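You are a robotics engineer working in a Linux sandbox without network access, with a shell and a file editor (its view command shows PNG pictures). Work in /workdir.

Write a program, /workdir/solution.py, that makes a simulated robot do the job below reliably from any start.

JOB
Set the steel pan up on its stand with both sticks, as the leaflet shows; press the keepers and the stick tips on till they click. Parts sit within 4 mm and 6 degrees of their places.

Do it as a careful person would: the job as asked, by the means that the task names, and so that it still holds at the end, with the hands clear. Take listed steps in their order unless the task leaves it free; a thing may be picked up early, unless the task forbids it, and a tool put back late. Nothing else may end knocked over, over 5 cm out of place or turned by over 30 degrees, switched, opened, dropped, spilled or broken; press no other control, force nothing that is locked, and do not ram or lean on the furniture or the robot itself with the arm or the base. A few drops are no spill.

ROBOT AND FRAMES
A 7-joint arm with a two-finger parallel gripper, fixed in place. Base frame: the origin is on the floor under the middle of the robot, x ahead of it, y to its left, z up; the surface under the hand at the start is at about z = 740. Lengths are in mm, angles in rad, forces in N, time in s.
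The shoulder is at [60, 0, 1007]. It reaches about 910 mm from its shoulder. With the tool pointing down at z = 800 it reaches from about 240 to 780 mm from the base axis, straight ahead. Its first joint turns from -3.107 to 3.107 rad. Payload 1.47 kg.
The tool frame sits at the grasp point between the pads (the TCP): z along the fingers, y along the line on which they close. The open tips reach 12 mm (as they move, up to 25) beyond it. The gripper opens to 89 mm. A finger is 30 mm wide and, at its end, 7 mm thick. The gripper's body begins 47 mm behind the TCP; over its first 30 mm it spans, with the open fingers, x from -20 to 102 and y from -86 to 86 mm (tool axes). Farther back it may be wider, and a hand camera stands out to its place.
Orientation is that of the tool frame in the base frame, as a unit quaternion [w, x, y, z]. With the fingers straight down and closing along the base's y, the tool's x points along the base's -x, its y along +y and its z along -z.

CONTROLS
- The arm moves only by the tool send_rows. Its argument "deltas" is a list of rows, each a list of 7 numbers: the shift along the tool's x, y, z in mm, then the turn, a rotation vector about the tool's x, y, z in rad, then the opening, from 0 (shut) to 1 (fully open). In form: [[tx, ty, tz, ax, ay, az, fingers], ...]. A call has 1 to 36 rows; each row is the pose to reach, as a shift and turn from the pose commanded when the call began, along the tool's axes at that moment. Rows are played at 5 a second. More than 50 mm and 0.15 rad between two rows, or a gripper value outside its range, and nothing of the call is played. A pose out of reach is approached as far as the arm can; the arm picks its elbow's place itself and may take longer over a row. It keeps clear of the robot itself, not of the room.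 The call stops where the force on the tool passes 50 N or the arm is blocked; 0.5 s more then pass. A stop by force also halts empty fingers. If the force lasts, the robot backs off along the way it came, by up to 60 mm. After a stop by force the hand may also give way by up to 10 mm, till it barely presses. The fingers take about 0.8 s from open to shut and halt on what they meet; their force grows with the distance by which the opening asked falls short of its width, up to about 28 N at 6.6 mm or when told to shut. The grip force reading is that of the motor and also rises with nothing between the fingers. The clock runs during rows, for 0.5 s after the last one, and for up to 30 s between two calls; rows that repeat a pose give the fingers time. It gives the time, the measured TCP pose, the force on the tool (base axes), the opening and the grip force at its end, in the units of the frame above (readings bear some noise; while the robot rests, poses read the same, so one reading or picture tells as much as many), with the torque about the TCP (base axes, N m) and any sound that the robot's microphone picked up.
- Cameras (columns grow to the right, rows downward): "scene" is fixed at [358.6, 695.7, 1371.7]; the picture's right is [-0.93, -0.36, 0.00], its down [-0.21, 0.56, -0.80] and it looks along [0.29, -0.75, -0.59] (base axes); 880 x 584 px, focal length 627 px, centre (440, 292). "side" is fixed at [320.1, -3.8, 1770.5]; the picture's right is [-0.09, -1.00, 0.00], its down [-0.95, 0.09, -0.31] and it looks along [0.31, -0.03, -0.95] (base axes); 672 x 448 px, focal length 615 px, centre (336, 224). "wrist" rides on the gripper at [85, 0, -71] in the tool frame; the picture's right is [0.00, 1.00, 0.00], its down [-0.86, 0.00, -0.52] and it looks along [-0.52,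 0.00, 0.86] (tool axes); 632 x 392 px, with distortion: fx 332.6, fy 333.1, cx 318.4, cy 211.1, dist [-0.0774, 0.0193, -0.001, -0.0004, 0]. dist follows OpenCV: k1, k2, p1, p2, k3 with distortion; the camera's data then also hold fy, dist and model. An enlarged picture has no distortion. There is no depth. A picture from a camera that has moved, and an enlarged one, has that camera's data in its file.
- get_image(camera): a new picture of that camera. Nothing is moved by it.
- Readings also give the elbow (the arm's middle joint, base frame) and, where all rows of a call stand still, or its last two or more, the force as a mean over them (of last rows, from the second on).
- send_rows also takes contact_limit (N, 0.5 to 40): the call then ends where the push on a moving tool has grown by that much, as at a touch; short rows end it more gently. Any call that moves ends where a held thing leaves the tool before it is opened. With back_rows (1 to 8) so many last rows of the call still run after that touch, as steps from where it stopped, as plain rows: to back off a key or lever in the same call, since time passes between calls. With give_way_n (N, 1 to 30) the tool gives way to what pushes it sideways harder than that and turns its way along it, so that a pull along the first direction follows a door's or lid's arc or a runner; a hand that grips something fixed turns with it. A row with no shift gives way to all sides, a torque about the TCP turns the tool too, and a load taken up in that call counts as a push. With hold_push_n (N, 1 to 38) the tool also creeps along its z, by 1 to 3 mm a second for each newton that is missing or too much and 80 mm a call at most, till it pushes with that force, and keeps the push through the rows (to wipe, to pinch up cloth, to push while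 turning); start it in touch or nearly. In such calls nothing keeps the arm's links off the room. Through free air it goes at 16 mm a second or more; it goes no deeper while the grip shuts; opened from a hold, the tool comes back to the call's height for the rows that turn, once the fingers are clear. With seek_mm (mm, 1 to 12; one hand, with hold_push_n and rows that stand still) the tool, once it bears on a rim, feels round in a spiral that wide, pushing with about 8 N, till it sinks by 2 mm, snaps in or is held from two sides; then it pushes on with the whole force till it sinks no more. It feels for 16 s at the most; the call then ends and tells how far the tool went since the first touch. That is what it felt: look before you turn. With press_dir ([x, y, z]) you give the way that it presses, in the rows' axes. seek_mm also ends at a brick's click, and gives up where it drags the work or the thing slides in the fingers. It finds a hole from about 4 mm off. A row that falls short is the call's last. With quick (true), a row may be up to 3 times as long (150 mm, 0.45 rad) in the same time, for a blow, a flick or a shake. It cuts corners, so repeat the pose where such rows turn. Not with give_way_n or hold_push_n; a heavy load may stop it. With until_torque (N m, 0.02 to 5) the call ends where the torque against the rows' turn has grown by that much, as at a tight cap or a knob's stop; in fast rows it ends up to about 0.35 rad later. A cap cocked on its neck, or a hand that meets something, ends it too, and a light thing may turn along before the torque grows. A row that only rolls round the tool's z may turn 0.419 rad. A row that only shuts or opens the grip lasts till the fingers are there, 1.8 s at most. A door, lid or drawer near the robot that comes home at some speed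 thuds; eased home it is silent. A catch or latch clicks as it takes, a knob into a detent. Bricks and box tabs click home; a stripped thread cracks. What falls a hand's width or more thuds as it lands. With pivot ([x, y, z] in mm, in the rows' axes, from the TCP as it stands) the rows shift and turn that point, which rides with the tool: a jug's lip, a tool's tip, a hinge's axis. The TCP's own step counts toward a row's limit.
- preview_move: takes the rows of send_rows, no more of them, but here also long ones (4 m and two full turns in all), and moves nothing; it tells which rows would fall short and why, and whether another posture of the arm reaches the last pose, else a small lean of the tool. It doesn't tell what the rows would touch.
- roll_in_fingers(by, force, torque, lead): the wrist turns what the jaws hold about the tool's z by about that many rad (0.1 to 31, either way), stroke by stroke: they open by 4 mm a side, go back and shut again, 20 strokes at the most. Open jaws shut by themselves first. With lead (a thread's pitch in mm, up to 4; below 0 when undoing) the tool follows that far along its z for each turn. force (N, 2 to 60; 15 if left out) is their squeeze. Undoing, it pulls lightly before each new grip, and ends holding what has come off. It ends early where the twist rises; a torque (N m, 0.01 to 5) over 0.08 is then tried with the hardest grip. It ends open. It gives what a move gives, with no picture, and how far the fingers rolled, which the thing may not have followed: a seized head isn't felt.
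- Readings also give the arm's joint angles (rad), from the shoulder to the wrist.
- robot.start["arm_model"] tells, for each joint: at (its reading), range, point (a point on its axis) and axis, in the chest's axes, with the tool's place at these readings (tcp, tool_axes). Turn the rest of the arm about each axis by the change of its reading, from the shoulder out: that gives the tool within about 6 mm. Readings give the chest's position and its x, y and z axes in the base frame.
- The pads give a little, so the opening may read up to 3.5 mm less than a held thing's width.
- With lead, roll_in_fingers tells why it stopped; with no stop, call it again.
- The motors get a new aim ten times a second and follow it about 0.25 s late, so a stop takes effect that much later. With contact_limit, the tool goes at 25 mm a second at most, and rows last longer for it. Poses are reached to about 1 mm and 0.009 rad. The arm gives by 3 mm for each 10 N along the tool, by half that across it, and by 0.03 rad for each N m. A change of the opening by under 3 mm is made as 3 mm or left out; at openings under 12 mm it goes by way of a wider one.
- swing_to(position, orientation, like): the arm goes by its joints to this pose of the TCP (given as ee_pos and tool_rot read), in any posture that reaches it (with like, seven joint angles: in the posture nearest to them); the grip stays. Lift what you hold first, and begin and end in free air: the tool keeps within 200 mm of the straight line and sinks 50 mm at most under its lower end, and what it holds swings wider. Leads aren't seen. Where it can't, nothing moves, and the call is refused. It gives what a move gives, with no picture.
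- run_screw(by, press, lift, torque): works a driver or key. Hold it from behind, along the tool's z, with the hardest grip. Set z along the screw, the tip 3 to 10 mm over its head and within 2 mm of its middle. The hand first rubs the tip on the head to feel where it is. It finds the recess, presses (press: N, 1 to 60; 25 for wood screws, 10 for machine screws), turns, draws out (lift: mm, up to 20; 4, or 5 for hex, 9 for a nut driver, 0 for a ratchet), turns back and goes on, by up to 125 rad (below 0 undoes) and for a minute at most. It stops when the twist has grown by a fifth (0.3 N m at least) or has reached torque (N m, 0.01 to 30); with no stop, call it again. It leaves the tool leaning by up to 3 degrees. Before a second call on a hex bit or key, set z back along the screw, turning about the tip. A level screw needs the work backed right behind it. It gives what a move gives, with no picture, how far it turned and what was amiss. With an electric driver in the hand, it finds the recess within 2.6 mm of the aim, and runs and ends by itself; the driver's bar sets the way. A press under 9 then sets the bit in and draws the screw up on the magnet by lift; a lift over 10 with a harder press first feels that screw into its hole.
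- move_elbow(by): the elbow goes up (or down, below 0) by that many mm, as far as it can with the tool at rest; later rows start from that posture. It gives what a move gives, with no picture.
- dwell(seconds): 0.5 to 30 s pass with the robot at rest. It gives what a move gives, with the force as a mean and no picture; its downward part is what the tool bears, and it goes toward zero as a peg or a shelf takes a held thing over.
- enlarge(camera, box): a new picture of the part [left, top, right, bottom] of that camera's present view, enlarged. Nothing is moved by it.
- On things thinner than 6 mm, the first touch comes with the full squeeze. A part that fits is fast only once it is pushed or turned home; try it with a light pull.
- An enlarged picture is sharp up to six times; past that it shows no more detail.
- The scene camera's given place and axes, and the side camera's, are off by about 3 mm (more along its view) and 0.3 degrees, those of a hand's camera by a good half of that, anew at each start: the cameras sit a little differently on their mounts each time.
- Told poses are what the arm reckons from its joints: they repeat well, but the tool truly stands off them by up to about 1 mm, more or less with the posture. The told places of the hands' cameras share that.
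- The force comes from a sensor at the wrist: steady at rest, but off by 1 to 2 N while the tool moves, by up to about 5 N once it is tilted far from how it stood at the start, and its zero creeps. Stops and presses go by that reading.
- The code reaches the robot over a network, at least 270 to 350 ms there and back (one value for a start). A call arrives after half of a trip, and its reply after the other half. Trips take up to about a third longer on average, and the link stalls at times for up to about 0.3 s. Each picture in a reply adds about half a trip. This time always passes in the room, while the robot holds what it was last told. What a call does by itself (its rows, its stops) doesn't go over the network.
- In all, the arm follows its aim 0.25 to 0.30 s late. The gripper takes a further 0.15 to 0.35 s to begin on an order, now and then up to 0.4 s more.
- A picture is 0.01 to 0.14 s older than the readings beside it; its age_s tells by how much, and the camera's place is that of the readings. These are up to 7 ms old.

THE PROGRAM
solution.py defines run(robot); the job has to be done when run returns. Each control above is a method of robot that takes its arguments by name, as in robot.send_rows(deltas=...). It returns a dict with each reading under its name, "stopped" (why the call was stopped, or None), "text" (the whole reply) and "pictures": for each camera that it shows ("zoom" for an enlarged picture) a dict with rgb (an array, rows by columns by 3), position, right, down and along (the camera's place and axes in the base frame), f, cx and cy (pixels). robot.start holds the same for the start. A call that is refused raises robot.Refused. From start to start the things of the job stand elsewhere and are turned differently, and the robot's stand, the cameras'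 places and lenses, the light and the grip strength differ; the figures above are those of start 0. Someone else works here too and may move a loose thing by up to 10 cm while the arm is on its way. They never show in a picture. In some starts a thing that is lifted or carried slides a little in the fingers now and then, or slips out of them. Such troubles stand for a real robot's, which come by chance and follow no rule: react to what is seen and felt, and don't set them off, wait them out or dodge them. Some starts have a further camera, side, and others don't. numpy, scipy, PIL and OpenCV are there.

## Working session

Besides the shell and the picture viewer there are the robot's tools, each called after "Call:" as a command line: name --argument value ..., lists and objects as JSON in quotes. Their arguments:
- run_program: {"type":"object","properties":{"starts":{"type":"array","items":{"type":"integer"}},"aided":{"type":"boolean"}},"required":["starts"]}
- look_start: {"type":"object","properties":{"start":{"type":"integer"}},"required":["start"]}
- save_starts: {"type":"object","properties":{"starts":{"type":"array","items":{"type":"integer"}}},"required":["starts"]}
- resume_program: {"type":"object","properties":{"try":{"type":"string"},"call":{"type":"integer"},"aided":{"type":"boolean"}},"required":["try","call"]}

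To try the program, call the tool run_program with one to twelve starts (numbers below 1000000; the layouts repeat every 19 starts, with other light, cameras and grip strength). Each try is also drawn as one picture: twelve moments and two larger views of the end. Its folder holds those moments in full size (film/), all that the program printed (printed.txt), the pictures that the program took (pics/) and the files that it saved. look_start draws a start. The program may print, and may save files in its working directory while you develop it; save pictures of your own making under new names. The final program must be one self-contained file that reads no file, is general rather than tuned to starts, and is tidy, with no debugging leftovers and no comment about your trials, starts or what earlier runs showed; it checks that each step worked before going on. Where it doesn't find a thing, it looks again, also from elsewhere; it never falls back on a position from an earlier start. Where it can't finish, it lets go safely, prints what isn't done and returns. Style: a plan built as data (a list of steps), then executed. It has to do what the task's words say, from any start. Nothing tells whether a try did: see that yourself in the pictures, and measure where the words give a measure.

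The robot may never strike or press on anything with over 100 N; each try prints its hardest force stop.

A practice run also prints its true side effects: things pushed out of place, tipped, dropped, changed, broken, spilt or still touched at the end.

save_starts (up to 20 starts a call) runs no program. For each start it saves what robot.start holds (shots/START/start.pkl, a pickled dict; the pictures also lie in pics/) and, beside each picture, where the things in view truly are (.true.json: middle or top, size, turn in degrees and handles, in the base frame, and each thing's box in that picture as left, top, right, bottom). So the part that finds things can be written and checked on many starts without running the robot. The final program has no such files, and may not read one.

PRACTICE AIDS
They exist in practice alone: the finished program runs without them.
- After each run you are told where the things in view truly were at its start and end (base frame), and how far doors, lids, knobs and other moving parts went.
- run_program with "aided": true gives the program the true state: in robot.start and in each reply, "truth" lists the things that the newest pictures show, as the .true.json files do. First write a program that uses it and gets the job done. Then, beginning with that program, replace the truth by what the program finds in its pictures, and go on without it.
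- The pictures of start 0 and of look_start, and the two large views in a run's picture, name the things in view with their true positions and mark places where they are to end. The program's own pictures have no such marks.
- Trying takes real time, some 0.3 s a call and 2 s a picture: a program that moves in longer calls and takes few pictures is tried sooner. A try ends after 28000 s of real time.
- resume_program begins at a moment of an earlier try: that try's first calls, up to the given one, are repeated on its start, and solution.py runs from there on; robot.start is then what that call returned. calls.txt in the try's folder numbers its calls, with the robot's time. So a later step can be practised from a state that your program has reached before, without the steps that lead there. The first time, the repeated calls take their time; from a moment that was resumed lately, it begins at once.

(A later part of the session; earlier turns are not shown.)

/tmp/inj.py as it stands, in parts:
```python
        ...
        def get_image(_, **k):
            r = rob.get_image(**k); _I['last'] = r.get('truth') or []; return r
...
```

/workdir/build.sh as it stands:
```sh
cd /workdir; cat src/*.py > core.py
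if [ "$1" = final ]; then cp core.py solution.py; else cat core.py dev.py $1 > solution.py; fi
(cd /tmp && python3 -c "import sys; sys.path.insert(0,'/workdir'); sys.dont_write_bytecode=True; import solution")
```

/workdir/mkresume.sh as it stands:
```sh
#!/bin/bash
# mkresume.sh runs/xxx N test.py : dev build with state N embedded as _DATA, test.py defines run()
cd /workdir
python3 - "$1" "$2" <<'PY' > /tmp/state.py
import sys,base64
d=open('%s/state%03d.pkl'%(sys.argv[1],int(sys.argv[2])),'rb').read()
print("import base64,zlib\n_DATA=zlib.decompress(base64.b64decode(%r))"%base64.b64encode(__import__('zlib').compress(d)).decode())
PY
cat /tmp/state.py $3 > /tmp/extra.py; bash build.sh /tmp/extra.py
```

Call:
run_program --starts '[1034,1035,1036,1037,1038,1039,1040,1041,1042,1043,1044,1045]' --aided false

```text
start 1034: the program ran to its end; ended at 526 s after 213 calls; force stops 0; side effects: none; picture: runs/053_start1034/film.png
truly, at the start (base frame, mm): steel pan plinth middle [590.0, -17.0, 766.0], turned -91.0 degrees; yellow fork post middle [737.0, 394.0, 835.0], turned -102.0 degrees; pan stick middle [711.0, 272.0, 819.0], turned -102.0 degrees; yellow fork post middle [725.0, 336.0, 835.0], turned -102.0 degrees; pan stick middle [699.0, 218.0, 819.0], turned -102.0 degrees; green brace middle [739.0, -21.0, 746.0], turned -103.0 degrees; steel pan middle [603.0, -299.0, 791.0], turned 4.0 degrees; black keeper middle [544.0, 276.0, 748.0], turned -59.0 degrees; orange stick tip middle [686.0, 157.0, 750.0], turned -71.0 degrees; black keeper middle [609.0, 339.0, 748.0], turned -65.0 degrees; orange stick tip middle [514.0, 187.0, 750.0], turned -115.0 degrees
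truly, at the end (base frame, mm): steel pan plinth middle [590.0, -17.0, 766.0], turned -91.0 degrees; yellow fork post middle [592.0, 96.0, 843.0], turned -91.0 degrees; pan stick middle [554.0, 132.0, 827.0], turned -151.0 degrees; yellow fork post middle [589.0, -128.0, 843.0], turned -90.0 degrees; pan stick middle [550.0, -164.0, 827.0], turned -91.0 degrees; green brace middle [591.0, -16.0, 798.0], turned 89.0 degrees; steel pan middle [590.0, -17.0, 869.0], turned 89.0 degrees; black keeper middle [589.0, -128.0, 923.0], turned -90.0 degrees; orange stick tip middle [550.0, -164.0, 889.0], turned -72.0 degrees; black keeper middle [592.0, 96.0, 923.0], turned -91.0 degrees; orange stick tip middle [554.0, 132.0, 889.0], turned 110.0 degrees
Done.

start 1035: the program ran to its end; ended at 548 s after 227 calls; force stops 0; side effects: none; picture: runs/053_start1035/film.png
truly, at the start (base frame, mm): steel pan plinth middle [581.0, -59.0, 766.0], turned -71.0 degrees; yellow fork post middle [684.0, 369.0, 835.0], turned -84.0 degrees; pan stick middle [698.0, 245.0, 819.0], turned -84.0 degrees; yellow fork post middle [691.0, 310.0, 835.0], turned -84.0 degrees; pan stick middle [705.0, 191.0, 819.0], turned -84.0 degrees; green brace middle [769.0, -20.0, 746.0], turned -98.0 degrees; steel pan middle [578.0, -379.0, 791.0], turned 7.0 degrees; black keeper middle [528.0, 276.0, 748.0], turned -62.0 degrees; orange stick tip middle [586.0, 269.0, 750.0], turned -109.0 degrees; black keeper middle [472.0, 306.0, 748.0], turned -87.0 degrees; orange stick tip middle [521.0, 210.0, 750.0], turned -68.0 degrees
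truly, at the end (base frame, mm): steel pan plinth middle [581.0, -59.0, 766.0], turned -71.0 degrees; yellow fork post middle [545.0, 47.0, 843.0], turned -71.0 degrees; pan stick middle [497.0, 69.0, 827.0], turned -116.0 degrees; yellow fork post middle [618.0, -165.0, 843.0], turned -71.0 degrees; pan stick middle [593.0, -211.0, 827.0], turned -42.0 degrees; green brace middle [581.0, -59.0, 798.0], turned 109.0 degrees; steel pan middle [582.0, -59.0, 869.0], turned 109.0 degrees; black keeper middle [545.0, 47.0, 923.0], turned 109.0 degrees; orange stick tip middle [497.0, 69.0, 890.0], turned 162.0 degrees; black keeper middle [618.0, -165.0, 923.0], turned 109.0 degrees; orange stick tip middle [593.0, -211.0, 890.0], turned -65.0 degrees
left stick tip: the stick tip is not where it was
Done.

start 1036: the program ran to its end; ended at 719 s after 283 calls; force stops 0; side effects: none; picture: runs/053_start1036/film.png
truly, at the start (base frame, mm): steel pan plinth middle [635.0, -33.0, 766.0], turned -88.0 degrees; yellow fork post middle [695.0, 377.0, 835.0], turned -81.0 degrees; pan stick middle [715.0, 253.0, 819.0], turned -81.0 degrees; yellow fork post middle [705.0, 317.0, 835.0], turned -81.0 degrees; pan stick middle [724.0, 199.0, 819.0], turned -81.0 degrees; green brace middle [777.0, -3.0, 746.0], turned -93.0 degrees; steel pan middle [631.0, -338.0, 791.0], turned 6.0 degrees; black keeper middle [486.0, 286.0, 748.0], turned -77.0 degrees; orange stick tip middle [538.0, 239.0, 750.0], turned -87.0 degrees; black keeper middle [617.0, 317.0, 748.0], turned -109.0 degrees; orange stick tip middle [487.0, 74.0, 750.0], turned -63.0 degrees; post holder middle [709.0, 288.0, 758.0], turned -81.0 degrees
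truly, at the end (base frame, mm): steel pan plinth middle [635.0, -33.0, 766.0], turned -88.0 degrees; yellow fork post middle [631.0, 79.0, 843.0], turned -88.0 degrees; pan stick middle [591.0, 113.0, 827.0], turned -132.0 degrees; yellow fork post middle [640.0, -145.0, 843.0], turned 92.0 degrees; pan stick middle [604.0, -183.0, 827.0], turned -58.0 degrees; green brace middle [636.0, -33.0, 798.0], turned 92.0 degrees; steel pan middle [635.0, -32.0, 869.0], turned 93.0 degrees; black keeper middle [631.0, 79.0, 923.0], turned -88.0 degrees; orange stick tip middle [591.0, 113.0, 889.0], turned -174.0 degrees; black keeper middle [640.0, -145.0, 923.0], turned 92.0 degrees; orange stick tip middle [604.0, -183.0, 890.0], turned -92.0 degrees
right fork post: the fork post has left the fingers
pan: the pan is not where it was
Done.

start 1037: the program ran to its end; ended at 500 s after 216 calls; force stops 0; side effects: none; picture: runs/053_start1037/film.png
truly, at the start (base frame, mm): steel pan plinth middle [594.0, -37.0, 766.0], turned -85.0 degrees; yellow fork post middle [729.0, 348.0, 835.0], turned -89.0 degrees; pan stick middle [732.0, 223.0, 819.0], turned -89.0 degrees; yellow fork post middle [730.0, 288.0, 835.0], turned -89.0 degrees; pan stick middle [734.0, 168.0, 819.0], turned -89.0 degrees; green brace middle [731.0, -56.0, 746.0], turned -97.0 degrees; steel pan middle [617.0, -357.0, 791.0], turned -11.0 degrees; black keeper middle [543.0, 277.0, 748.0], turned -95.0 degrees; orange stick tip middle [599.0, 287.0, 750.0], turned -56.0 degrees; black keeper middle [649.0, 344.0, 748.0], turned -48.0 degrees; orange stick tip middle [592.0, 225.0, 750.0], turned -60.0 degrees
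truly, at the end (base frame, mm): steel pan plinth middle [594.0, -37.0, 766.0], turned -85.0 degrees; yellow fork post middle [584.0, 75.0, 843.0], turned -85.0 degrees; pan stick middle [543.0, 108.0, 827.0], turned -130.0 degrees; yellow fork post middle [604.0, -149.0, 843.0], turned -85.0 degrees; pan stick middle [568.0, -188.0, 827.0], turned -70.0 degrees; green brace middle [595.0, -37.0, 798.0], turned -85.0 degrees; steel pan middle [594.0, -37.0, 869.0], turned 95.0 degrees; black keeper middle [584.0, 75.0, 923.0], turned -86.0 degrees; orange stick tip middle [543.0, 108.0, 889.0], turned -141.0 degrees; black keeper middle [604.0, -149.0, 923.0], turned -85.0 degrees; orange stick tip middle [568.0, -188.0, 890.0], turned -71.0 degrees
Done.

start 1038: the program ran to its end; ended at 460 s after 196 calls; force stops 0; side effects: none; picture: runs/053_start1038/film.png
truly, at the start (base frame, mm): steel pan plinth middle [584.0, -65.0, 766.0], turned -89.0 degrees; yellow fork post middle [691.0, 318.0, 835.0], turned -87.0 degrees; pan stick middle [698.0, 193.0, 819.0], turned -87.0 degrees; yellow fork post middle [694.0, 258.0, 835.0], turned -87.0 degrees; pan stick middle [701.0, 138.0, 819.0], turned -87.0 degrees; green brace middle [715.0, -40.0, 746.0], turned -89.0 degrees; steel pan middle [562.0, -388.0, 791.0], turned 17.0 degrees; black keeper middle [483.0, 243.0, 748.0], turned -125.0 degrees; orange stick tip middle [593.0, 261.0, 750.0], turned -83.0 degrees; black keeper middle [540.0, 183.0, 748.0], turned -84.0 degrees; orange stick tip middle [609.0, 204.0, 750.0], turned -58.0 degrees
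truly, at the end (base frame, mm): steel pan plinth middle [584.0, -65.0, 766.0], turned -89.0 degrees; yellow fork post middle [583.0, 46.0, 843.0], turned -90.0 degrees; pan stick middle [545.0, 82.0, 827.0], turned -135.0 degrees; yellow fork post middle [585.0, -178.0, 843.0], turned -90.0 degrees; pan stick middle [547.0, -214.0, 827.0], turned -74.0 degrees; green brace middle [584.0, -66.0, 798.0], turned -90.0 degrees; steel pan middle [584.0, -65.0, 869.0], turned 90.0 degrees; black keeper middle [585.0, -178.0, 923.0], turned 90.0 degrees; orange stick tip middle [545.0, 82.0, 890.0], turned -173.0 degrees; black keeper middle [583.0, 46.0, 923.0], turned -90.0 degrees; orange stick tip middle [547.0, -214.0, 890.0], turned -57.0 degrees
Done.

start 1039: the program ran to its end; ended at 482 s after 199 calls; force stops 0; side effects: none; picture: runs/053_start1039/film.png
truly, at the start (base frame, mm): steel pan plinth middle [587.0, -62.0, 766.0], turned -109.0 degrees; yellow fork post middle [721.0, 369.0, 835.0], turned -100.0 degrees; pan stick middle [700.0, 246.0, 819.0], turned -100.0 degrees; yellow fork post middle [711.0, 310.0, 835.0], turned -100.0 degrees; pan stick middle [691.0, 192.0, 819.0], turned -100.0 degrees; green brace middle [754.0, -86.0, 746.0], turned -94.0 degrees; steel pan middle [636.0, -376.0, 791.0], turned -8.0 degrees; black keeper middle [503.0, 346.0, 748.0], turned -119.0 degrees; orange stick tip middle [515.0, 282.0, 750.0], turned -109.0 degrees; black keeper middle [559.0, 222.0, 748.0], turned -62.0 degrees; orange stick tip middle [614.0, 212.0, 750.0], turned -67.0 degrees
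truly, at the end (base frame, mm): steel pan plinth middle [587.0, -62.0, 766.0], turned -109.0 degrees; yellow fork post middle [625.0, 44.0, 843.0], turned -109.0 degrees; pan stick middle [600.0, 90.0, 827.0], turned -169.0 degrees; yellow fork post middle [551.0, -167.0, 843.0], turned -109.0 degrees; pan stick middle [502.0, -189.0, 827.0], turned -109.0 degrees; green brace middle [588.0, -62.0, 798.0], turned 71.0 degrees; steel pan middle [587.0, -61.0, 869.0], turned 71.0 degrees; black keeper middle [625.0, 44.0, 923.0], turned -109.0 degrees; orange stick tip middle [600.0, 91.0, 890.0], turned 141.0 degrees; black keeper middle [551.0, -167.0, 923.0], turned 71.0 degrees; orange stick tip middle [502.0, -189.0, 890.0], turned -71.0 degrees
Done.

start 1040: the program ran to its end; ended at 525 s after 217 calls; force stops 0; side effects: none; picture: runs/053_start1040/film.png
truly, at the start (base frame, mm): steel pan plinth middle [577.0, -26.0, 766.0], turned -93.0 degrees; yellow fork post middle [710.0, 392.0, 835.0], turned -94.0 degrees; pan stick middle [701.0, 268.0, 819.0], turned -94.0 degrees; yellow fork post middle [706.0, 332.0, 835.0], turned -94.0 degrees; pan stick middle [698.0, 213.0, 819.0], turned -94.0 degrees; green brace middle [757.0, -74.0, 746.0], turned -121.0 degrees; steel pan middle [603.0, -374.0, 791.0], turned -1.0 degrees; black keeper middle [628.0, 357.0, 748.0], turned -89.0 degrees; orange stick tip middle [482.0, 205.0, 750.0], turned -83.0 degrees; black keeper middle [627.0, 302.0, 748.0], turned -119.0 degrees; orange stick tip middle [524.0, 225.0, 750.0], turned -95.0 degrees; post holder middle [704.0, 303.0, 758.0], turned -94.0 degrees
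truly, at the end (base frame, mm): steel pan plinth middle [577.0, -26.0, 766.0], turned -93.0 degrees; yellow fork post middle [584.0, 86.0, 843.0], turned -93.0 degrees; pan stick middle [547.0, 124.0, 827.0], turned -154.0 degrees; yellow fork post middle [571.0, -138.0, 843.0], turned -93.0 degrees; pan stick middle [531.0, -172.0, 827.0], turned -93.0 degrees; green brace middle [578.0, -27.0, 798.0], turned -93.0 degrees; steel pan middle [577.0, -25.0, 869.0], turned 87.0 degrees; black keeper middle [571.0, -138.0, 923.0], turned 87.0 degrees; orange stick tip middle [531.0, -172.0, 889.0], turned -86.0 degrees; black keeper middle [584.0, 86.0, 923.0], turned -94.0 degrees; orange stick tip middle [547.0, 124.0, 889.0], turned 171.0 degrees
Done.

start 1041: the program ran to its end; ended at 491 s after 210 calls; force stops 0; side effects: none; picture: runs/053_start1041/film.png
truly, at the start (base frame, mm): steel pan plinth middle [605.0, -34.0, 766.0], turned -98.0 degrees; yellow fork post middle [718.0, 389.0, 835.0], turned -93.0 degrees; pan stick middle [713.0, 264.0, 819.0], turned -93.0 degrees; yellow fork post middle [716.0, 329.0, 835.0], turned -93.0 degrees; pan stick middle [710.0, 209.0, 819.0], turned -93.0 degrees; green brace middle [752.0, -21.0, 746.0], turned -91.0 degrees; steel pan middle [622.0, -390.0, 791.0], turned -30.0 degrees; black keeper middle [540.0, 353.0, 748.0], turned -84.0 degrees; orange stick tip middle [650.0, 243.0, 750.0], turned -96.0 degrees; black keeper middle [510.0, 182.0, 748.0], turned -82.0 degrees; orange stick tip middle [592.0, 186.0, 750.0], turned -126.0 degrees
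truly, at the end (base frame, mm): steel pan plinth middle [605.0, -34.0, 766.0], turned -98.0 degrees; yellow fork post middle [620.0, 78.0, 843.0], turned -98.0 degrees; pan stick middle [586.0, 118.0, 827.0], turned -160.0 degrees; yellow fork post middle [590.0, -145.0, 843.0], turned -97.0 degrees; pan stick middle [547.0, -175.0, 827.0], turned -80.0 degrees; green brace middle [605.0, -34.0, 798.0], turned 82.0 degrees; steel pan middle [605.0, -32.0, 869.0], turned 82.0 degrees; black keeper middle [620.0, 78.0, 923.0], turned -97.0 degrees; orange stick tip middle [547.0, -175.0, 890.0], turned -89.0 degrees; black keeper middle [590.0, -145.0, 923.0], turned 83.0 degrees; orange stick tip middle [586.0, 118.0, 889.0], turned 46.0 degrees
Done.

start 1042: the program ran to its end; ended at 492 s after 202 calls; force stops 0; side effects: none; picture: runs/053_start1042/film.png
truly, at the start (base frame, mm): steel pan plinth middle [603.0, -14.0, 766.0], turned -84.0 degrees; yellow fork post middle [684.0, 400.0, 835.0], turned -92.0 degrees; pan stick middle [679.0, 275.0, 819.0], turned -92.0 degrees; yellow fork post middle [682.0, 340.0, 835.0], turned -92.0 degrees; pan stick middle [677.0, 220.0, 819.0], turned -92.0 degrees; green brace middle [721.0, -62.0, 746.0], turned -90.0 degrees; steel pan middle [662.0, -372.0, 791.0], turned 22.0 degrees; black keeper middle [568.0, 371.0, 748.0], turned -111.0 degrees; orange stick tip middle [712.0, 167.0, 750.0], turned -70.0 degrees; black keeper middle [517.0, 206.0, 748.0], turned -107.0 degrees; orange stick tip middle [574.0, 223.0, 750.0], turned -88.0 degrees; post holder middle [681.0, 310.0, 758.0], turned -92.0 degrees
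truly, at the end (base frame, mm): steel pan plinth middle [603.0, -14.0, 766.0], turned -84.0 degrees; yellow fork post middle [591.0, 98.0, 843.0], turned -84.0 degrees; pan stick middle [550.0, 130.0, 827.0], turned -144.0 degrees; yellow fork post middle [614.0, -125.0, 843.0], turned -84.0 degrees; pan stick middle [580.0, -165.0, 827.0], turned -84.0 degrees; green brace middle [603.0, -14.0, 798.0], turned 96.0 degrees; steel pan middle [603.0, -14.0, 869.0], turned 96.0 degrees; black keeper middle [591.0, 98.0, 923.0], turned -84.0 degrees; orange stick tip middle [550.0, 130.0, 890.0], turned -64.0 degrees; black keeper middle [614.0, -125.0, 923.0], turned 96.0 degrees; orange stick tip middle [580.0, -165.0, 889.0], turned -82.0 degrees
Done.

start 1043: the program ran to its end; ended at 974 s after 400 calls; force stops 0; side effects: none; picture: runs/053_start1043/film.png
truly, at the start (base frame, mm): steel pan plinth middle [635.0, -51.0, 766.0], turned -92.0 degrees; yellow fork post middle [740.0, 370.0, 835.0], turned -104.0 degrees; pan stick middle [710.0, 248.0, 819.0], turned -104.0 degrees; yellow fork post middle [725.0, 311.0, 835.0], turned -104.0 degrees; pan stick middle [697.0, 195.0, 819.0], turned -104.0 degrees; green brace middle [772.0, -43.0, 746.0], turned -89.0 degrees; steel pan middle [661.0, -369.0, 791.0], turned 14.0 degrees; black keeper middle [550.0, 316.0, 748.0], turned -127.0 degrees; orange stick tip middle [468.0, 173.0, 750.0], turned -119.0 degrees; black keeper middle [542.0, 224.0, 748.0], turned -68.0 degrees; orange stick tip middle [519.0, 145.0, 750.0], turned -78.0 degrees
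truly, at the end (base frame, mm): steel pan plinth middle [635.0, -51.0, 766.0], turned -92.0 degrees; yellow fork post middle [639.0, 61.0, 843.0], turned 88.0 degrees; pan stick middle [601.0, 99.0, 827.0], turned -152.0 degrees; yellow fork post middle [631.0, -163.0, 843.0], turned -92.0 degrees; pan stick middle [592.0, -197.0, 827.0], turned -93.0 degrees; green brace middle [635.0, -51.0, 798.0], turned 88.0 degrees; steel pan middle [635.0, -50.0, 869.0], turned 88.0 degrees; black keeper middle [631.0, -163.0, 923.0], turned 87.0 degrees; orange stick tip middle [601.0, 99.0, 889.0], turned 149.0 degrees; black keeper middle [639.0, 61.0, 923.0], turned -92.0 degrees; orange stick tip middle [592.0, -197.0, 889.0], turned -80.0 degrees
left fork post: the fork post has left the fingers
right keeper: the keeper has left the fingers
right keeper: the right keeper doesn't go in
Done.

start 1044: the program ran to its end; ended at 549 s after 221 calls; force stops 0; side effects: none; picture: runs/053_start1044/film.png
truly, at the start (base frame, mm): steel pan plinth middle [577.0, -43.0, 766.0], turned -87.0 degrees; yellow fork post middle [681.0, 367.0, 835.0], turned -88.0 degrees; pan stick middle [685.0, 242.0, 819.0], turned -88.0 degrees; yellow fork post middle [683.0, 307.0, 835.0], turned -88.0 degrees; pan stick middle [686.0, 187.0, 819.0], turned -88.0 degrees; green brace middle [704.0, -38.0, 746.0], turned -92.0 degrees; steel pan middle [643.0, -385.0, 791.0], turned 13.0 degrees; black keeper middle [561.0, 398.0, 748.0], turned -121.0 degrees; orange stick tip middle [479.0, 191.0, 750.0], turned -51.0 degrees; black keeper middle [541.0, 179.0, 748.0], turned -85.0 degrees; orange stick tip middle [616.0, 211.0, 750.0], turned -74.0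 degrees
truly, at the end (base frame, mm): steel pan plinth middle [577.0, -43.0, 766.0], turned -87.0 degrees; yellow fork post middle [570.0, 70.0, 843.0], turned -87.0 degrees; pan stick middle [530.0, 103.0, 827.0], turned -132.0 degrees; yellow fork post middle [584.0, -155.0, 843.0], turned -86.0 degrees; pan stick middle [548.0, -192.0, 827.0], turned -72.0 degrees; green brace middle [577.0, -42.0, 798.0], turned -86.0 degrees; steel pan middle [577.0, -42.0, 869.0], turned 93.0 degrees; black keeper middle [570.0, 70.0, 923.0], turned -87.0 degrees; orange stick tip middle [530.0, 103.0, 889.0], turned -133.0 degrees; black keeper middle [584.0, -155.0, 923.0], turned 94.0 degrees; orange stick tip middle [548.0, -192.0, 890.0], turned -55.0 degrees
right stick tip: the stick tip is not where it was
Done.

start 1045: the program ran to its end; ended at 701 s after 282 calls; force stops 0; side effects: none; picture: runs/053_start1045/film.png
truly, at the start (base frame, mm): steel pan plinth middle [608.0, -43.0, 766.0], turned -83.0 degrees; yellow fork post middle [710.0, 351.0, 835.0], turned -85.0 degrees; pan stick middle [721.0, 226.0, 819.0], turned -85.0 degrees; yellow fork post middle [715.0, 291.0, 835.0], turned -85.0 degrees; pan stick middle [726.0, 171.0, 819.0], turned -85.0 degrees; green brace middle [760.0, -108.0, 746.0], turned -108.0 degrees; steel pan middle [685.0, -354.0, 791.0], turned 0.0 degrees; black keeper middle [510.0, 307.0, 748.0], turned -71.0 degrees; orange stick tip middle [645.0, 238.0, 750.0], turned -106.0 degrees; black keeper middle [641.0, 357.0, 748.0], turned -77.0 degrees; orange stick tip middle [591.0, 231.0, 750.0], turned -78.0 degrees; post holder middle [718.0, 261.0, 758.0], turned -85.0 degrees
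truly, at the end (base frame, mm): steel pan plinth middle [626.0, -33.0, 766.0], turned -89.0 degrees; yellow fork post middle [624.0, 79.0, 843.0], turned -89.0 degrees; pan stick middle [586.0, 114.0, 827.0], turned -134.0 degrees; yellow fork post middle [629.0, -145.0, 843.0], turned -89.0 degrees; pan stick middle [591.0, -182.0, 827.0], turned -74.0 degrees; green brace middle [626.0, -33.0, 798.0], turned 91.0 degrees; steel pan middle [626.0, -33.0, 869.0], turned 91.0 degrees; black keeper middle [629.0, -145.0, 923.0], turned 91.0 degrees; orange stick tip middle [586.0, 114.0, 889.0], turned 180.0 degrees; black keeper middle [624.0, 79.0, 923.0], turned -89.0 degrees; orange stick tip middle [591.0, -182.0, 889.0], turned -63.0 degrees
brace: the brace doesn't sit in its place
brace: the brace has left the fingers
right stick tip: the stick tip has left the fingers
Done.
```

```bash
cd /workdir; cmp solution.py <(cat src/*.py) && echo "solution.py is the final build"; ls runs/053_start1045 runs/053_start1045/film; ls runs/053_start1045/pics | grep -c png; sed -n 44,100p runs/053_start1045/calls.txt | cut -c1-170
```

```text
solution.py is the final build
runs/053_start1045:
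calls.txt
film
film.png
pics
printed.txt
solution.py

runs/053_start1045/film:
00_0s.png
01_34s.png
02_57s.png
03_93s.png
04_127s.png
05_173s.png
06_216s.png
07_274s.png
08_342s.png
09_476s.png
10_591s.png
11_701s.png
91
44 110.4 s send_rows
45 113.7 s send_rows
46 114.0 s get_image
47 118.9 s send_rows
48 120.8 s send_rows
49 121.1 s get_image
50 123.0 s send_rows
51 123.4 s get_image
52 126.7 s send_rows
53 128.4 s send_rows
54 131.1 s send_rows
55 138.6 s send_rows
56 139.0 s get_image
57 141.0 s send_rows
58 141.3 s get_image
59 143.0 s send_rows
60 143.3 s get_image
61 152.8 s send_rows
62 154.5 s send_rows
63 158.6 s send_rows
64 159.0 s get_image
65 160.7 s send_rows
66 161.1 s get_image
67 165.0 s send_rows
68 167.0 s send_rows
69 167.4 s get_image
70 172.6 s send_rows
71 173.0 s get_image
72 181.6 s send_rows
73 181.9 s get_image
74 190.6 s send_rows
75 192.3 s send_rows
76 192.7 s get_image
77 196.1 s send_rows
78 199.3 s send_rows
79 205.4 s send_rows
80 205.8 s get_image
81 209.1 s send_rows
82 209.5 s get_image
83 212.3 s send_rows
84 212.6 s get_image
85 216.2 s send_rows
86 221.4 s send_rows
87 221.8 s get_image
88 223.5 s send_rows
89 223.9 s get_image
90 227.1 s send_rows
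91 229.0 s send_rows
92 232.7 s send_rows
93 235.0 s send_rows
94 236.7 s send_rows
95 240.0 s send_rows
96 243.1 s send_rows
97 245.3 s send_rows
98 245.8 s get_image
99 248.5 s send_rows
100 248.9 s get_image
```

View /workdir/runs/053_start1045/film.png

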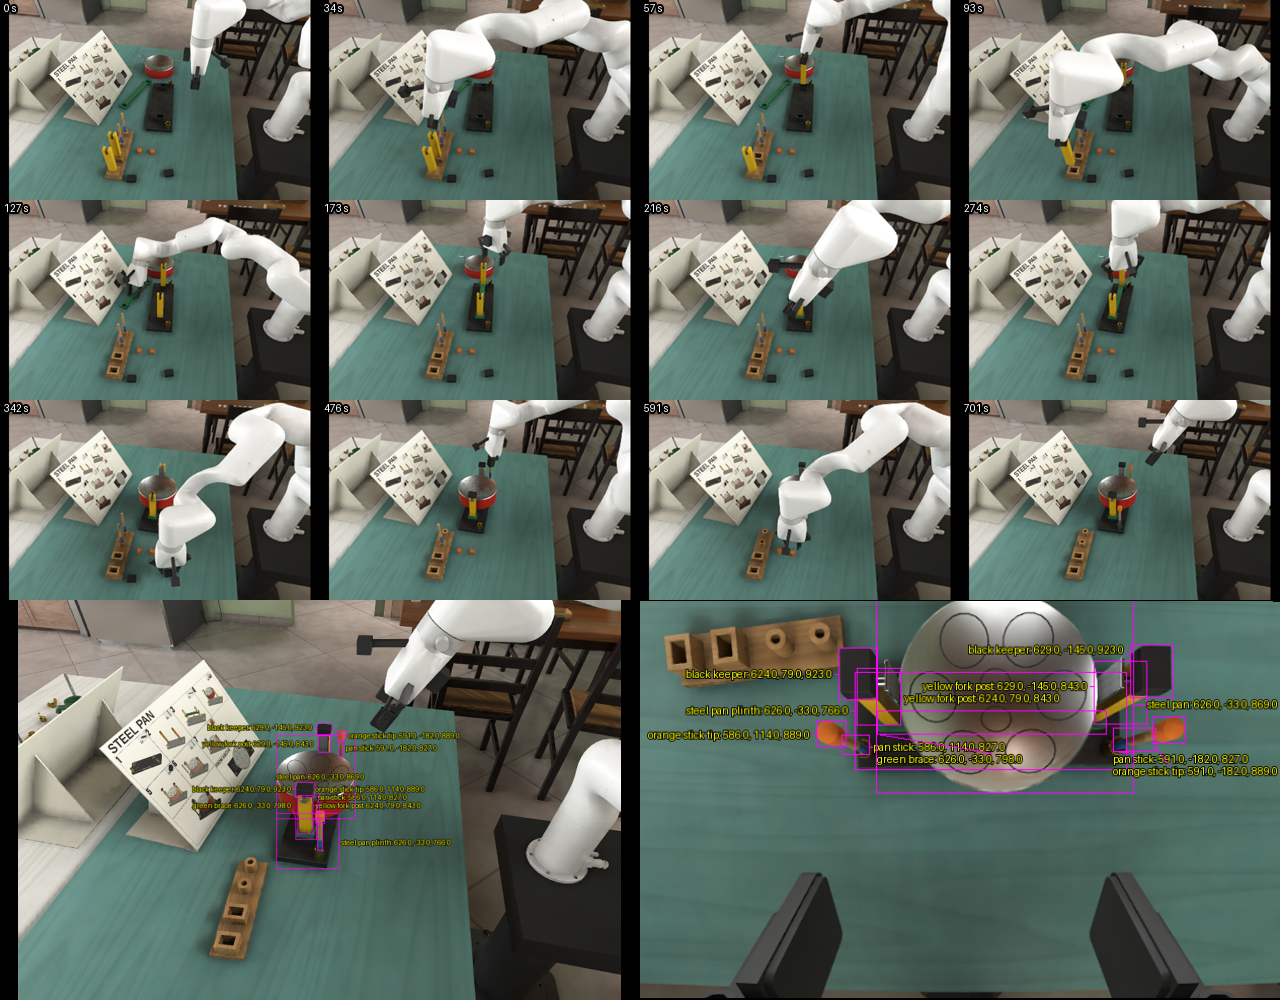

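```bash
cd /workdir; ls runs/053_start1045/pics | grep png | sed -n 15,42p | tr '\n' ' '; python3 - <<'E'
import cv2,glob,numpy as np
fs=sorted(f for f in glob.glob('/workdir/runs/053_start1045/pics/*wrist.png'))
calls=[l.split() for l in open('/workdir/runs/053_start1045/calls.txt') if 'get_image' in l]
fs=fs[-len(calls):]
ims=[]
for f,c in zip(fs,calls):
    if int(c[0]) in (60,64,66,69,71,73,76,84,87,89,98,100):
        im=cv2.convertScaleAbs(cv2.imread(f),alpha=1.3); im=cv2.resize(im,(474,294),interpolation=cv2.INTER_AREA)
        cv2.putText(im,'call %s %ss'%(c[0],c[1]),(6,20),0,.6,(255,255,255),2); ims.append(im)
ims+=[np.zeros_like(ims[0])]*(-len(ims)%3)
cv2.imwrite('/tmp/a.png',np.vstack([np.hstack(ims[i:i+3]) for i in range(0,len(ims),3)]))
E
cat res.sh
```

```text
045_wrist.png 047_wrist.png 054_wrist.png 057_wrist.png 062_wrist.png 066_wrist.png 068_wrist.png 075_wrist.png 077_wrist.png 079_wrist.png 084_wrist.png 086_wrist.png 090_wrist.png 093_wrist.png 095_wrist.png 100_wrist.png 105_wrist.png 107_wrist.png 109_wrist.png 113_wrist.png 115_wrist.png 126_wrist.png 128_wrist.png 130_wrist.png 133_wrist.png 135_wrist.png 138_wrist.png 140_wrist.png #!/bin/bash
# res.sh RUN STATE NSTEPS [drop list] : dev build that goes on from a saved state
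cd /workdir; sed "s/@WANT@/${4:-none}/" inject.py | sed "s/for w in WANT\]/for w in WANT if w != 'none']/" > /tmp/t1.py
cat >> /tmp/t1.py <<PY

def run(robot):
    w = _load(robot, _DATA); _S['n'] = 0
    left = [s for s in PLAN if not any(np.allclose(t.seat, s.seat) for t in w.scene.mounted())][:$3]
    while left and w.achieve(left[0]): left.pop(0)
    w.park(); print('left', [s.name for s in left])
PY
bash mkresume.sh runs/$1 $2 /tmp/t1.py
```

View /tmp/a.png

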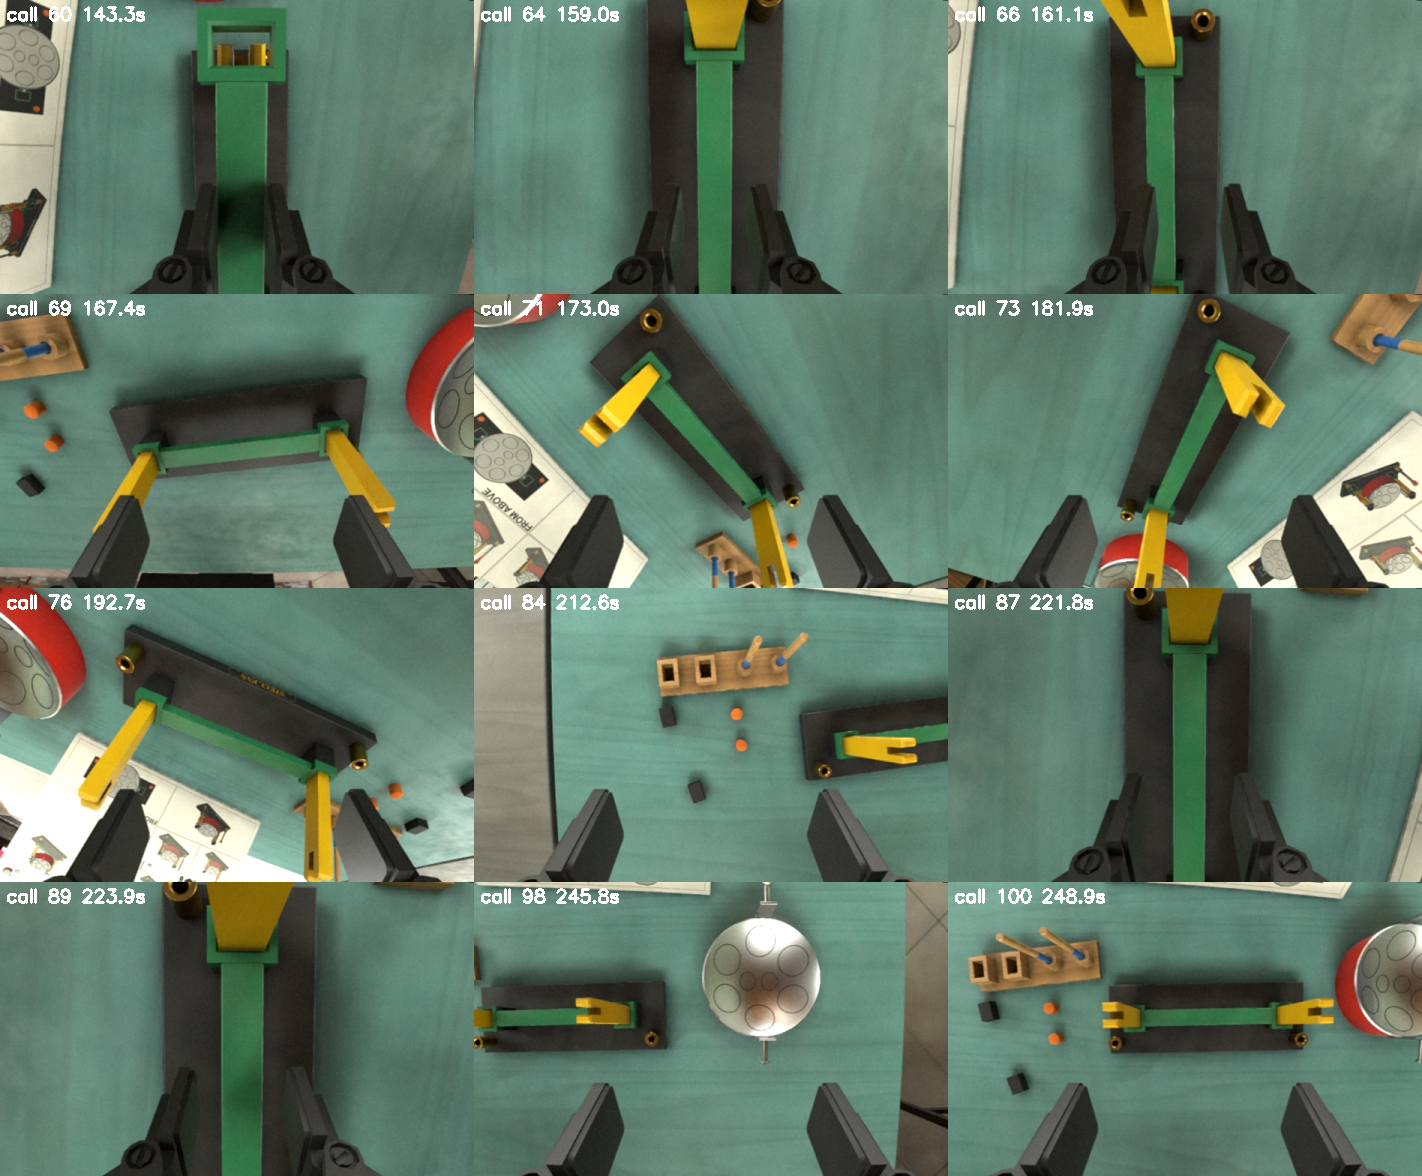

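```bash
cd /workdir; cp solution.py /tmp/final_053.py; sed -i 's/w.park();/w.head_for(PARK);/' res.sh; cat > solution.py <<'E'
def run(robot):
    print(robot.start["text"][:700])
    for t in robot.get_image(camera="scene")["truth"]:
        if any(k in str(t) for k in ("brace", "plinth", "fork")):
            print(str(t)[:230])
E
```

```text
(no output)
```

Call:
resume_program --try "053_start1045" --call 61 --aided true

```text
start 1045: the program ran to its end; ended at 154 s after 1 calls; force stops 0; side effects: pan brace is still touched; picture: runs/054_start1045/film.png
truly, at the start (base frame, mm): steel pan plinth middle [608.0, -43.0, 766.0], turned -83.0 degrees; yellow fork post middle [710.0, 351.0, 835.0], turned -85.0 degrees; pan stick middle [721.0, 226.0, 819.0], turned -85.0 degrees; yellow fork post middle [715.0, 291.0, 835.0], turned -85.0 degrees; pan stick middle [726.0, 171.0, 819.0], turned -85.0 degrees; green brace middle [760.0, -108.0, 746.0], turned -108.0 degrees; steel pan middle [685.0, -354.0, 791.0], turned 0.0 degrees; black keeper middle [510.0, 307.0, 748.0], turned -71.0 degrees; orange stick tip middle [645.0, 238.0, 750.0], turned -106.0 degrees; black keeper middle [641.0, 357.0, 748.0], turned -77.0 degrees; orange stick tip middle [591.0, 231.0, 750.0], turned -78.0 degrees; post holder middle [718.0, 261.0, 758.0], turned -85.0 degrees
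truly, at the end (base frame, mm): steel pan plinth middle [608.0, -43.0, 766.0], turned -83.0 degrees; yellow fork post middle [594.0, 69.0, 843.0], turned -83.0 degrees; pan stick middle [721.0, 226.0, 819.0], turned -85.0 degrees; yellow fork post middle [623.0, -154.0, 843.0], turned -83.0 degrees; pan stick middle [726.0, 171.0, 819.0], turned -85.0 degrees; green brace middle [609.0, -42.0, 798.0], turned 97.0 degrees; steel pan middle [685.0, -354.0, 791.0], turned 0.0 degrees; black keeper middle [510.0, 307.0, 748.0], turned -71.0 degrees; orange stick tip middle [645.0, 238.0, 750.0], turned -106.0 degrees; black keeper middle [641.0, 357.0, 748.0], turned -77.0 degrees; orange stick tip middle [591.0, 231.0, 750.0], turned -78.0 degrees; leaflet middle [948.0, -72.0, 873.0], turned -94.0 degrees; post holder middle [718.0, 261.0, 758.0], turned -85.0 degrees
time_s: 152.8
ee_pos: [612.7, -66.7, 825.7]
tool_rot: [0.135, 0.735, -0.647, 0.152]
contact_force: [-1.1, 0.1, 0.7]
wrist_torque: [0.14, -0.05, 0.09]
gripper_width: 24.1
grip_force: 27.9
joint angles: [0.482, 0.501, -0.525, 1.934, -0.248, 0.733, 1.641]
elbow: [231.9, 60.2, 1242.0]
joints allow a turn about the tool's z of: [2.269, -5.061]
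chest position: [0.1, -0.1, 1007.0]
chest axes: [[1.0, 0.0, 0.0], [0.0, 1.0, 0.0], [0.0, 0.0, 1.0]]
stopped in row 21: the force on the tool changed by as much as was asked; the commanded pose now lies on the row's line, as far along as the tool got
{'name': 'steel pan plinth', 'centre': [608.0, -43.0, 766.0], 'size': [330.0, 116.0, 52.0], 'yaw': -83.0, 'tilt': 0, 'foot_top_z': [740.0, 792.0]}
{'name': 'yellow fork post', 'centre': [594.0, 69.0, 843.0], 'size': [16.0, 26.0, 166.0], 'yaw': -83.0, 'tilt': 0, 'foot_top_z': [760.0, 926.0]}
{'name': 'yellow fork post', 'centre': [623.0, -154.0, 843.0], 'size': [16.0, 26.0, 166.0], 'yaw': -83.0, 'tilt': 0, 'foot_top_z': [760.0, 926.0]}
{'name': 'green brace', 'centre': [609.0, -42.0, 798.0], 'size': [256.0, 40.0, 12.0], 'yaw': 97.0, 'tilt': 0, 'foot_top_z': [792.0, 804.0]}
```

Call:
resume_program --try "053_start1045" --call 90 --aided true

```text
start 1045: the program ran to its end; ended at 228 s after 1 calls; force stops 0; side effects: none; picture: runs/055_start1045/film.png
truly, at the start (base frame, mm): steel pan plinth middle [608.0, -43.0, 766.0], turned -83.0 degrees; yellow fork post middle [710.0, 351.0, 835.0], turned -85.0 degrees; pan stick middle [721.0, 226.0, 819.0], turned -85.0 degrees; yellow fork post middle [715.0, 291.0, 835.0], turned -85.0 degrees; pan stick middle [726.0, 171.0, 819.0], turned -85.0 degrees; green brace middle [760.0, -108.0, 746.0], turned -108.0 degrees; steel pan middle [685.0, -354.0, 791.0], turned 0.0 degrees; black keeper middle [510.0, 307.0, 748.0], turned -71.0 degrees; orange stick tip middle [645.0, 238.0, 750.0], turned -106.0 degrees; black keeper middle [641.0, 357.0, 748.0], turned -77.0 degrees; orange stick tip middle [591.0, 231.0, 750.0], turned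 -78.0 degrees; post holder middle [718.0, 261.0, 758.0], turned -85.0 degrees
truly, at the end (base frame, mm): steel pan plinth middle [608.0, -43.0, 766.0], turned -83.0 degrees; yellow fork post middle [594.0, 69.0, 843.0], turned -83.0 degrees; pan stick middle [721.0, 226.0, 819.0], turned -85.0 degrees; yellow fork post middle [623.0, -154.0, 843.0], turned -83.0 degrees; pan stick middle [726.0, 171.0, 819.0], turned -85.0 degrees; green brace middle [609.0, -42.0, 798.0], turned 97.0 degrees; steel pan middle [685.0, -354.0, 791.0], turned 0.0 degrees; black keeper middle [510.0, 307.0, 748.0], turned -71.0 degrees; orange stick tip middle [645.0, 238.0, 750.0], turned -106.0 degrees; black keeper middle [641.0, 357.0, 748.0], turned -77.0 degrees; orange stick tip middle [591.0, 231.0, 750.0], turned -78.0 degrees; post holder middle [718.0, 261.0, 758.0], turned -85.0 degrees; leaflet middle [948.0, -72.0, 873.0], turned -94.0 degrees
time_s: 227.1
ee_pos: [604.4, -10.1, 823.7]
tool_rot: [-0.166, 0.641, 0.731, 0.164]
contact_force: [0.9, -0.4, 0.6]
wrist_torque: [0.0, 0.1, 0.07]
gripper_width: 42.4
grip_force: 0.0
joint angles: [0.234, 0.574, -0.497, 1.773, 0.794, 1.157, -2.361]
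elbow: [257.9, 21.2, 1228.0]
joints allow a turn about the tool's z of: [5.585, -0.698]
chest position: [0.1, -0.1, 1007.0]
chest axes: [[1.0, 0.0, 0.0], [0.0, 1.0, 0.0], [0.0, 0.0, 1.0]]
{'name': 'steel pan plinth', 'centre': [608.0, -43.0, 766.0], 'size': [330.0, 116.0, 52.0], 'yaw': -83.0, 'tilt': 0, 'foot_top_z': [740.0, 792.0]}
{'name': 'yellow fork post', 'centre': [594.0, 69.0, 843.0], 'size': [16.0, 26.0, 166.0], 'yaw': -83.0, 'tilt': 0, 'foot_top_z': [760.0, 926.0]}
{'name': 'yellow fork post', 'centre': [623.0, -154.0, 843.0], 'size': [16.0, 26.0, 166.0], 'yaw': -83.0, 'tilt': 0, 'foot_top_z': [760.0, 926.0]}
{'name': 'green brace', 'centre': [609.0, -42.0, 798.0], 'size': [256.0, 40.0, 12.0], 'yaw': 97.0, 'tilt': 0, 'foot_top_z': [792.0, 804.0]}
```

Call:
resume_program --try "053_start1045" --call 93 --aided true

```text
start 1045: the program ran to its end; ended at 236 s after 1 calls; force stops 0; side effects: none; picture: runs/056_start1045/film.png
truly, at the start (base frame, mm): steel pan plinth middle [608.0, -43.0, 766.0], turned -83.0 degrees; yellow fork post middle [710.0, 351.0, 835.0], turned -85.0 degrees; pan stick middle [721.0, 226.0, 819.0], turned -85.0 degrees; yellow fork post middle [715.0, 291.0, 835.0], turned -85.0 degrees; pan stick middle [726.0, 171.0, 819.0], turned -85.0 degrees; green brace middle [760.0, -108.0, 746.0], turned -108.0 degrees; steel pan middle [685.0, -354.0, 791.0], turned 0.0 degrees; black keeper middle [510.0, 307.0, 748.0], turned -71.0 degrees; orange stick tip middle [645.0, 238.0, 750.0], turned -106.0 degrees; black keeper middle [641.0, 357.0, 748.0], turned -77.0 degrees; orange stick tip middle [591.0, 231.0, 750.0], turned -78.0 degrees; post holder middle [718.0, 261.0, 758.0], turned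 -85.0 degrees
truly, at the end (base frame, mm): steel pan plinth middle [630.0, -27.0, 766.0], turned -90.0 degrees; yellow fork post middle [629.0, 85.0, 843.0], turned -90.0 degrees; pan stick middle [721.0, 226.0, 819.0], turned -85.0 degrees; yellow fork post middle [630.0, -139.0, 843.0], turned -90.0 degrees; pan stick middle [726.0, 171.0, 819.0], turned -85.0 degrees; green brace middle [630.0, -26.0, 798.0], turned 90.0 degrees; steel pan middle [685.0, -354.0, 791.0], turned 0.0 degrees; black keeper middle [510.0, 307.0, 748.0], turned -71.0 degrees; orange stick tip middle [645.0, 238.0, 750.0], turned -106.0 degrees; black keeper middle [641.0, 357.0, 748.0], turned -77.0 degrees; orange stick tip middle [591.0, 231.0, 750.0], turned -78.0 degrees; post holder middle [718.0, 261.0, 758.0], turned -85.0 degrees; leaflet middle [948.0, -72.0, 873.0], turned -94.0 degrees
time_s: 235.4
ee_pos: [635.4, -2.6, 889.4]
tool_rot: [-0.1, 0.861, 0.45, 0.213]
contact_force: [0.5, -0.7, 0.5]
wrist_torque: [0.05, 0.08, 0.07]
gripper_width: 0.0
grip_force: 22.7
joint angles: [0.468, 0.372, -0.648, 1.955, 0.902, 0.843, -1.693]
elbow: [203.9, 37.2, 1265.0]
joints allow a turn about the tool's z of: [4.887, -1.396]
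chest position: [0.1, -0.1, 1007.0]
chest axes: [[1.0, 0.0, 0.0], [0.0, 1.0, 0.0], [0.0, 0.0, 1.0]]
stopped in row 7: the held thing left the tool; the commanded pose is now the measured one
{'name': 'steel pan plinth', 'centre': [630.0, -27.0, 766.0], 'size': [330.0, 116.0, 52.0], 'yaw': -90.0, 'tilt': 0, 'foot_top_z': [740.0, 792.0]}
{'name': 'yellow fork post', 'centre': [629.0, 85.0, 843.0], 'size': [16.0, 26.0, 166.0], 'yaw': -90.0, 'tilt': 0, 'foot_top_z': [760.0, 926.0]}
{'name': 'yellow fork post', 'centre': [630.0, -139.0, 843.0], 'size': [16.0, 26.0, 166.0], 'yaw': -90.0, 'tilt': 0, 'foot_top_z': [760.0, 926.0]}
{'name': 'green brace', 'centre': [630.0, -26.0, 798.0], 'size': [256.0, 40.0, 12.0], 'yaw': 90.0, 'tilt': 0, 'foot_top_z': [792.0, 804.0]}
```

```bash
cd /workdir; bash build.sh; echo built
```

```text
built
```

Call:
run_program --starts '[1045,1043]' --aided false

```text
start 1045: the program ran to its end; ended at 875 s after 336 calls; force stops 0; side effects: none; picture: runs/057_start1045/film.png
truly, at the start (base frame, mm): steel pan plinth middle [608.0, -43.0, 766.0], turned -83.0 degrees; yellow fork post middle [710.0, 351.0, 835.0], turned -85.0 degrees; pan stick middle [721.0, 226.0, 819.0], turned -85.0 degrees; yellow fork post middle [715.0, 291.0, 835.0], turned -85.0 degrees; pan stick middle [726.0, 171.0, 819.0], turned -85.0 degrees; green brace middle [760.0, -108.0, 746.0], turned -108.0 degrees; steel pan middle [685.0, -354.0, 791.0], turned 0.0 degrees; black keeper middle [510.0, 307.0, 748.0], turned -71.0 degrees; orange stick tip middle [645.0, 238.0, 750.0], turned -106.0 degrees; black keeper middle [641.0, 357.0, 748.0], turned -77.0 degrees; orange stick tip middle [591.0, 231.0, 750.0], turned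 -78.0 degrees; post holder middle [718.0, 261.0, 758.0], turned -85.0 degrees
truly, at the end (base frame, mm): steel pan plinth middle [608.0, -43.0, 766.0], turned -83.0 degrees; yellow fork post middle [594.0, 68.0, 843.0], turned -83.0 degrees; pan stick middle [551.0, 99.0, 827.0], turned -127.0 degrees; yellow fork post middle [623.0, -154.0, 843.0], turned -83.0 degrees; pan stick middle [589.0, -194.0, 827.0], turned -61.0 degrees; green brace middle [609.0, -42.0, 798.0], turned 97.0 degrees; steel pan middle [608.0, -43.0, 869.0], turned 97.0 degrees; black keeper middle [623.0, -154.0, 923.0], turned 98.0 degrees; orange stick tip middle [551.0, 99.0, 889.0], turned -174.0 degrees; black keeper middle [594.0, 68.0, 923.0], turned -83.0 degrees; orange stick tip middle [589.0, -194.0, 889.0], turned 104.0 degrees
right fork post: the fork post has left the fingers
left keeper: the keeper has left the fingers
right stick tip: the stick tip has left the fingers
Done.

start 1043: the program ran to its end; ended at 594 s after 245 calls; force stops 0; side effects: none; picture: runs/057_start1043/film.png
truly, at the start (base frame, mm): steel pan plinth middle [635.0, -51.0, 766.0], turned -92.0 degrees; yellow fork post middle [740.0, 370.0, 835.0], turned -104.0 degrees; pan stick middle [710.0, 248.0, 819.0], turned -104.0 degrees; yellow fork post middle [725.0, 311.0, 835.0], turned -104.0 degrees; pan stick middle [697.0, 195.0, 819.0], turned -104.0 degrees; green brace middle [772.0, -43.0, 746.0], turned -89.0 degrees; steel pan middle [661.0, -369.0, 791.0], turned 14.0 degrees; black keeper middle [550.0, 316.0, 748.0], turned -127.0 degrees; orange stick tip middle [468.0, 173.0, 750.0], turned -119.0 degrees; black keeper middle [542.0,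 224.0, 748.0], turned -68.0 degrees; orange stick tip middle [519.0, 145.0, 750.0], turned -78.0 degrees
truly, at the end (base frame, mm): steel pan plinth middle [635.0, -51.0, 766.0], turned -92.0 degrees; yellow fork post middle [638.0, 61.0, 843.0], turned -92.0 degrees; pan stick middle [601.0, 98.0, 827.0], turned -152.0 degrees; yellow fork post middle [632.0, -163.0, 843.0], turned -92.0 degrees; pan stick middle [592.0, -197.0, 827.0], turned -92.0 degrees; green brace middle [635.0, -51.0, 798.0], turned 88.0 degrees; steel pan middle [635.0, -51.0, 869.0], turned 88.0 degrees; black keeper middle [632.0, -163.0, 923.0], turned 89.0 degrees; orange stick tip middle [601.0, 99.0, 889.0], turned 149.0 degrees; black keeper middle [638.0, 61.0, 923.0], turned -92.0 degrees; orange stick tip middle [592.0, -197.0, 889.0], turned -80.0 degrees
right fork post: the fork post has left the fingers
Done.
```

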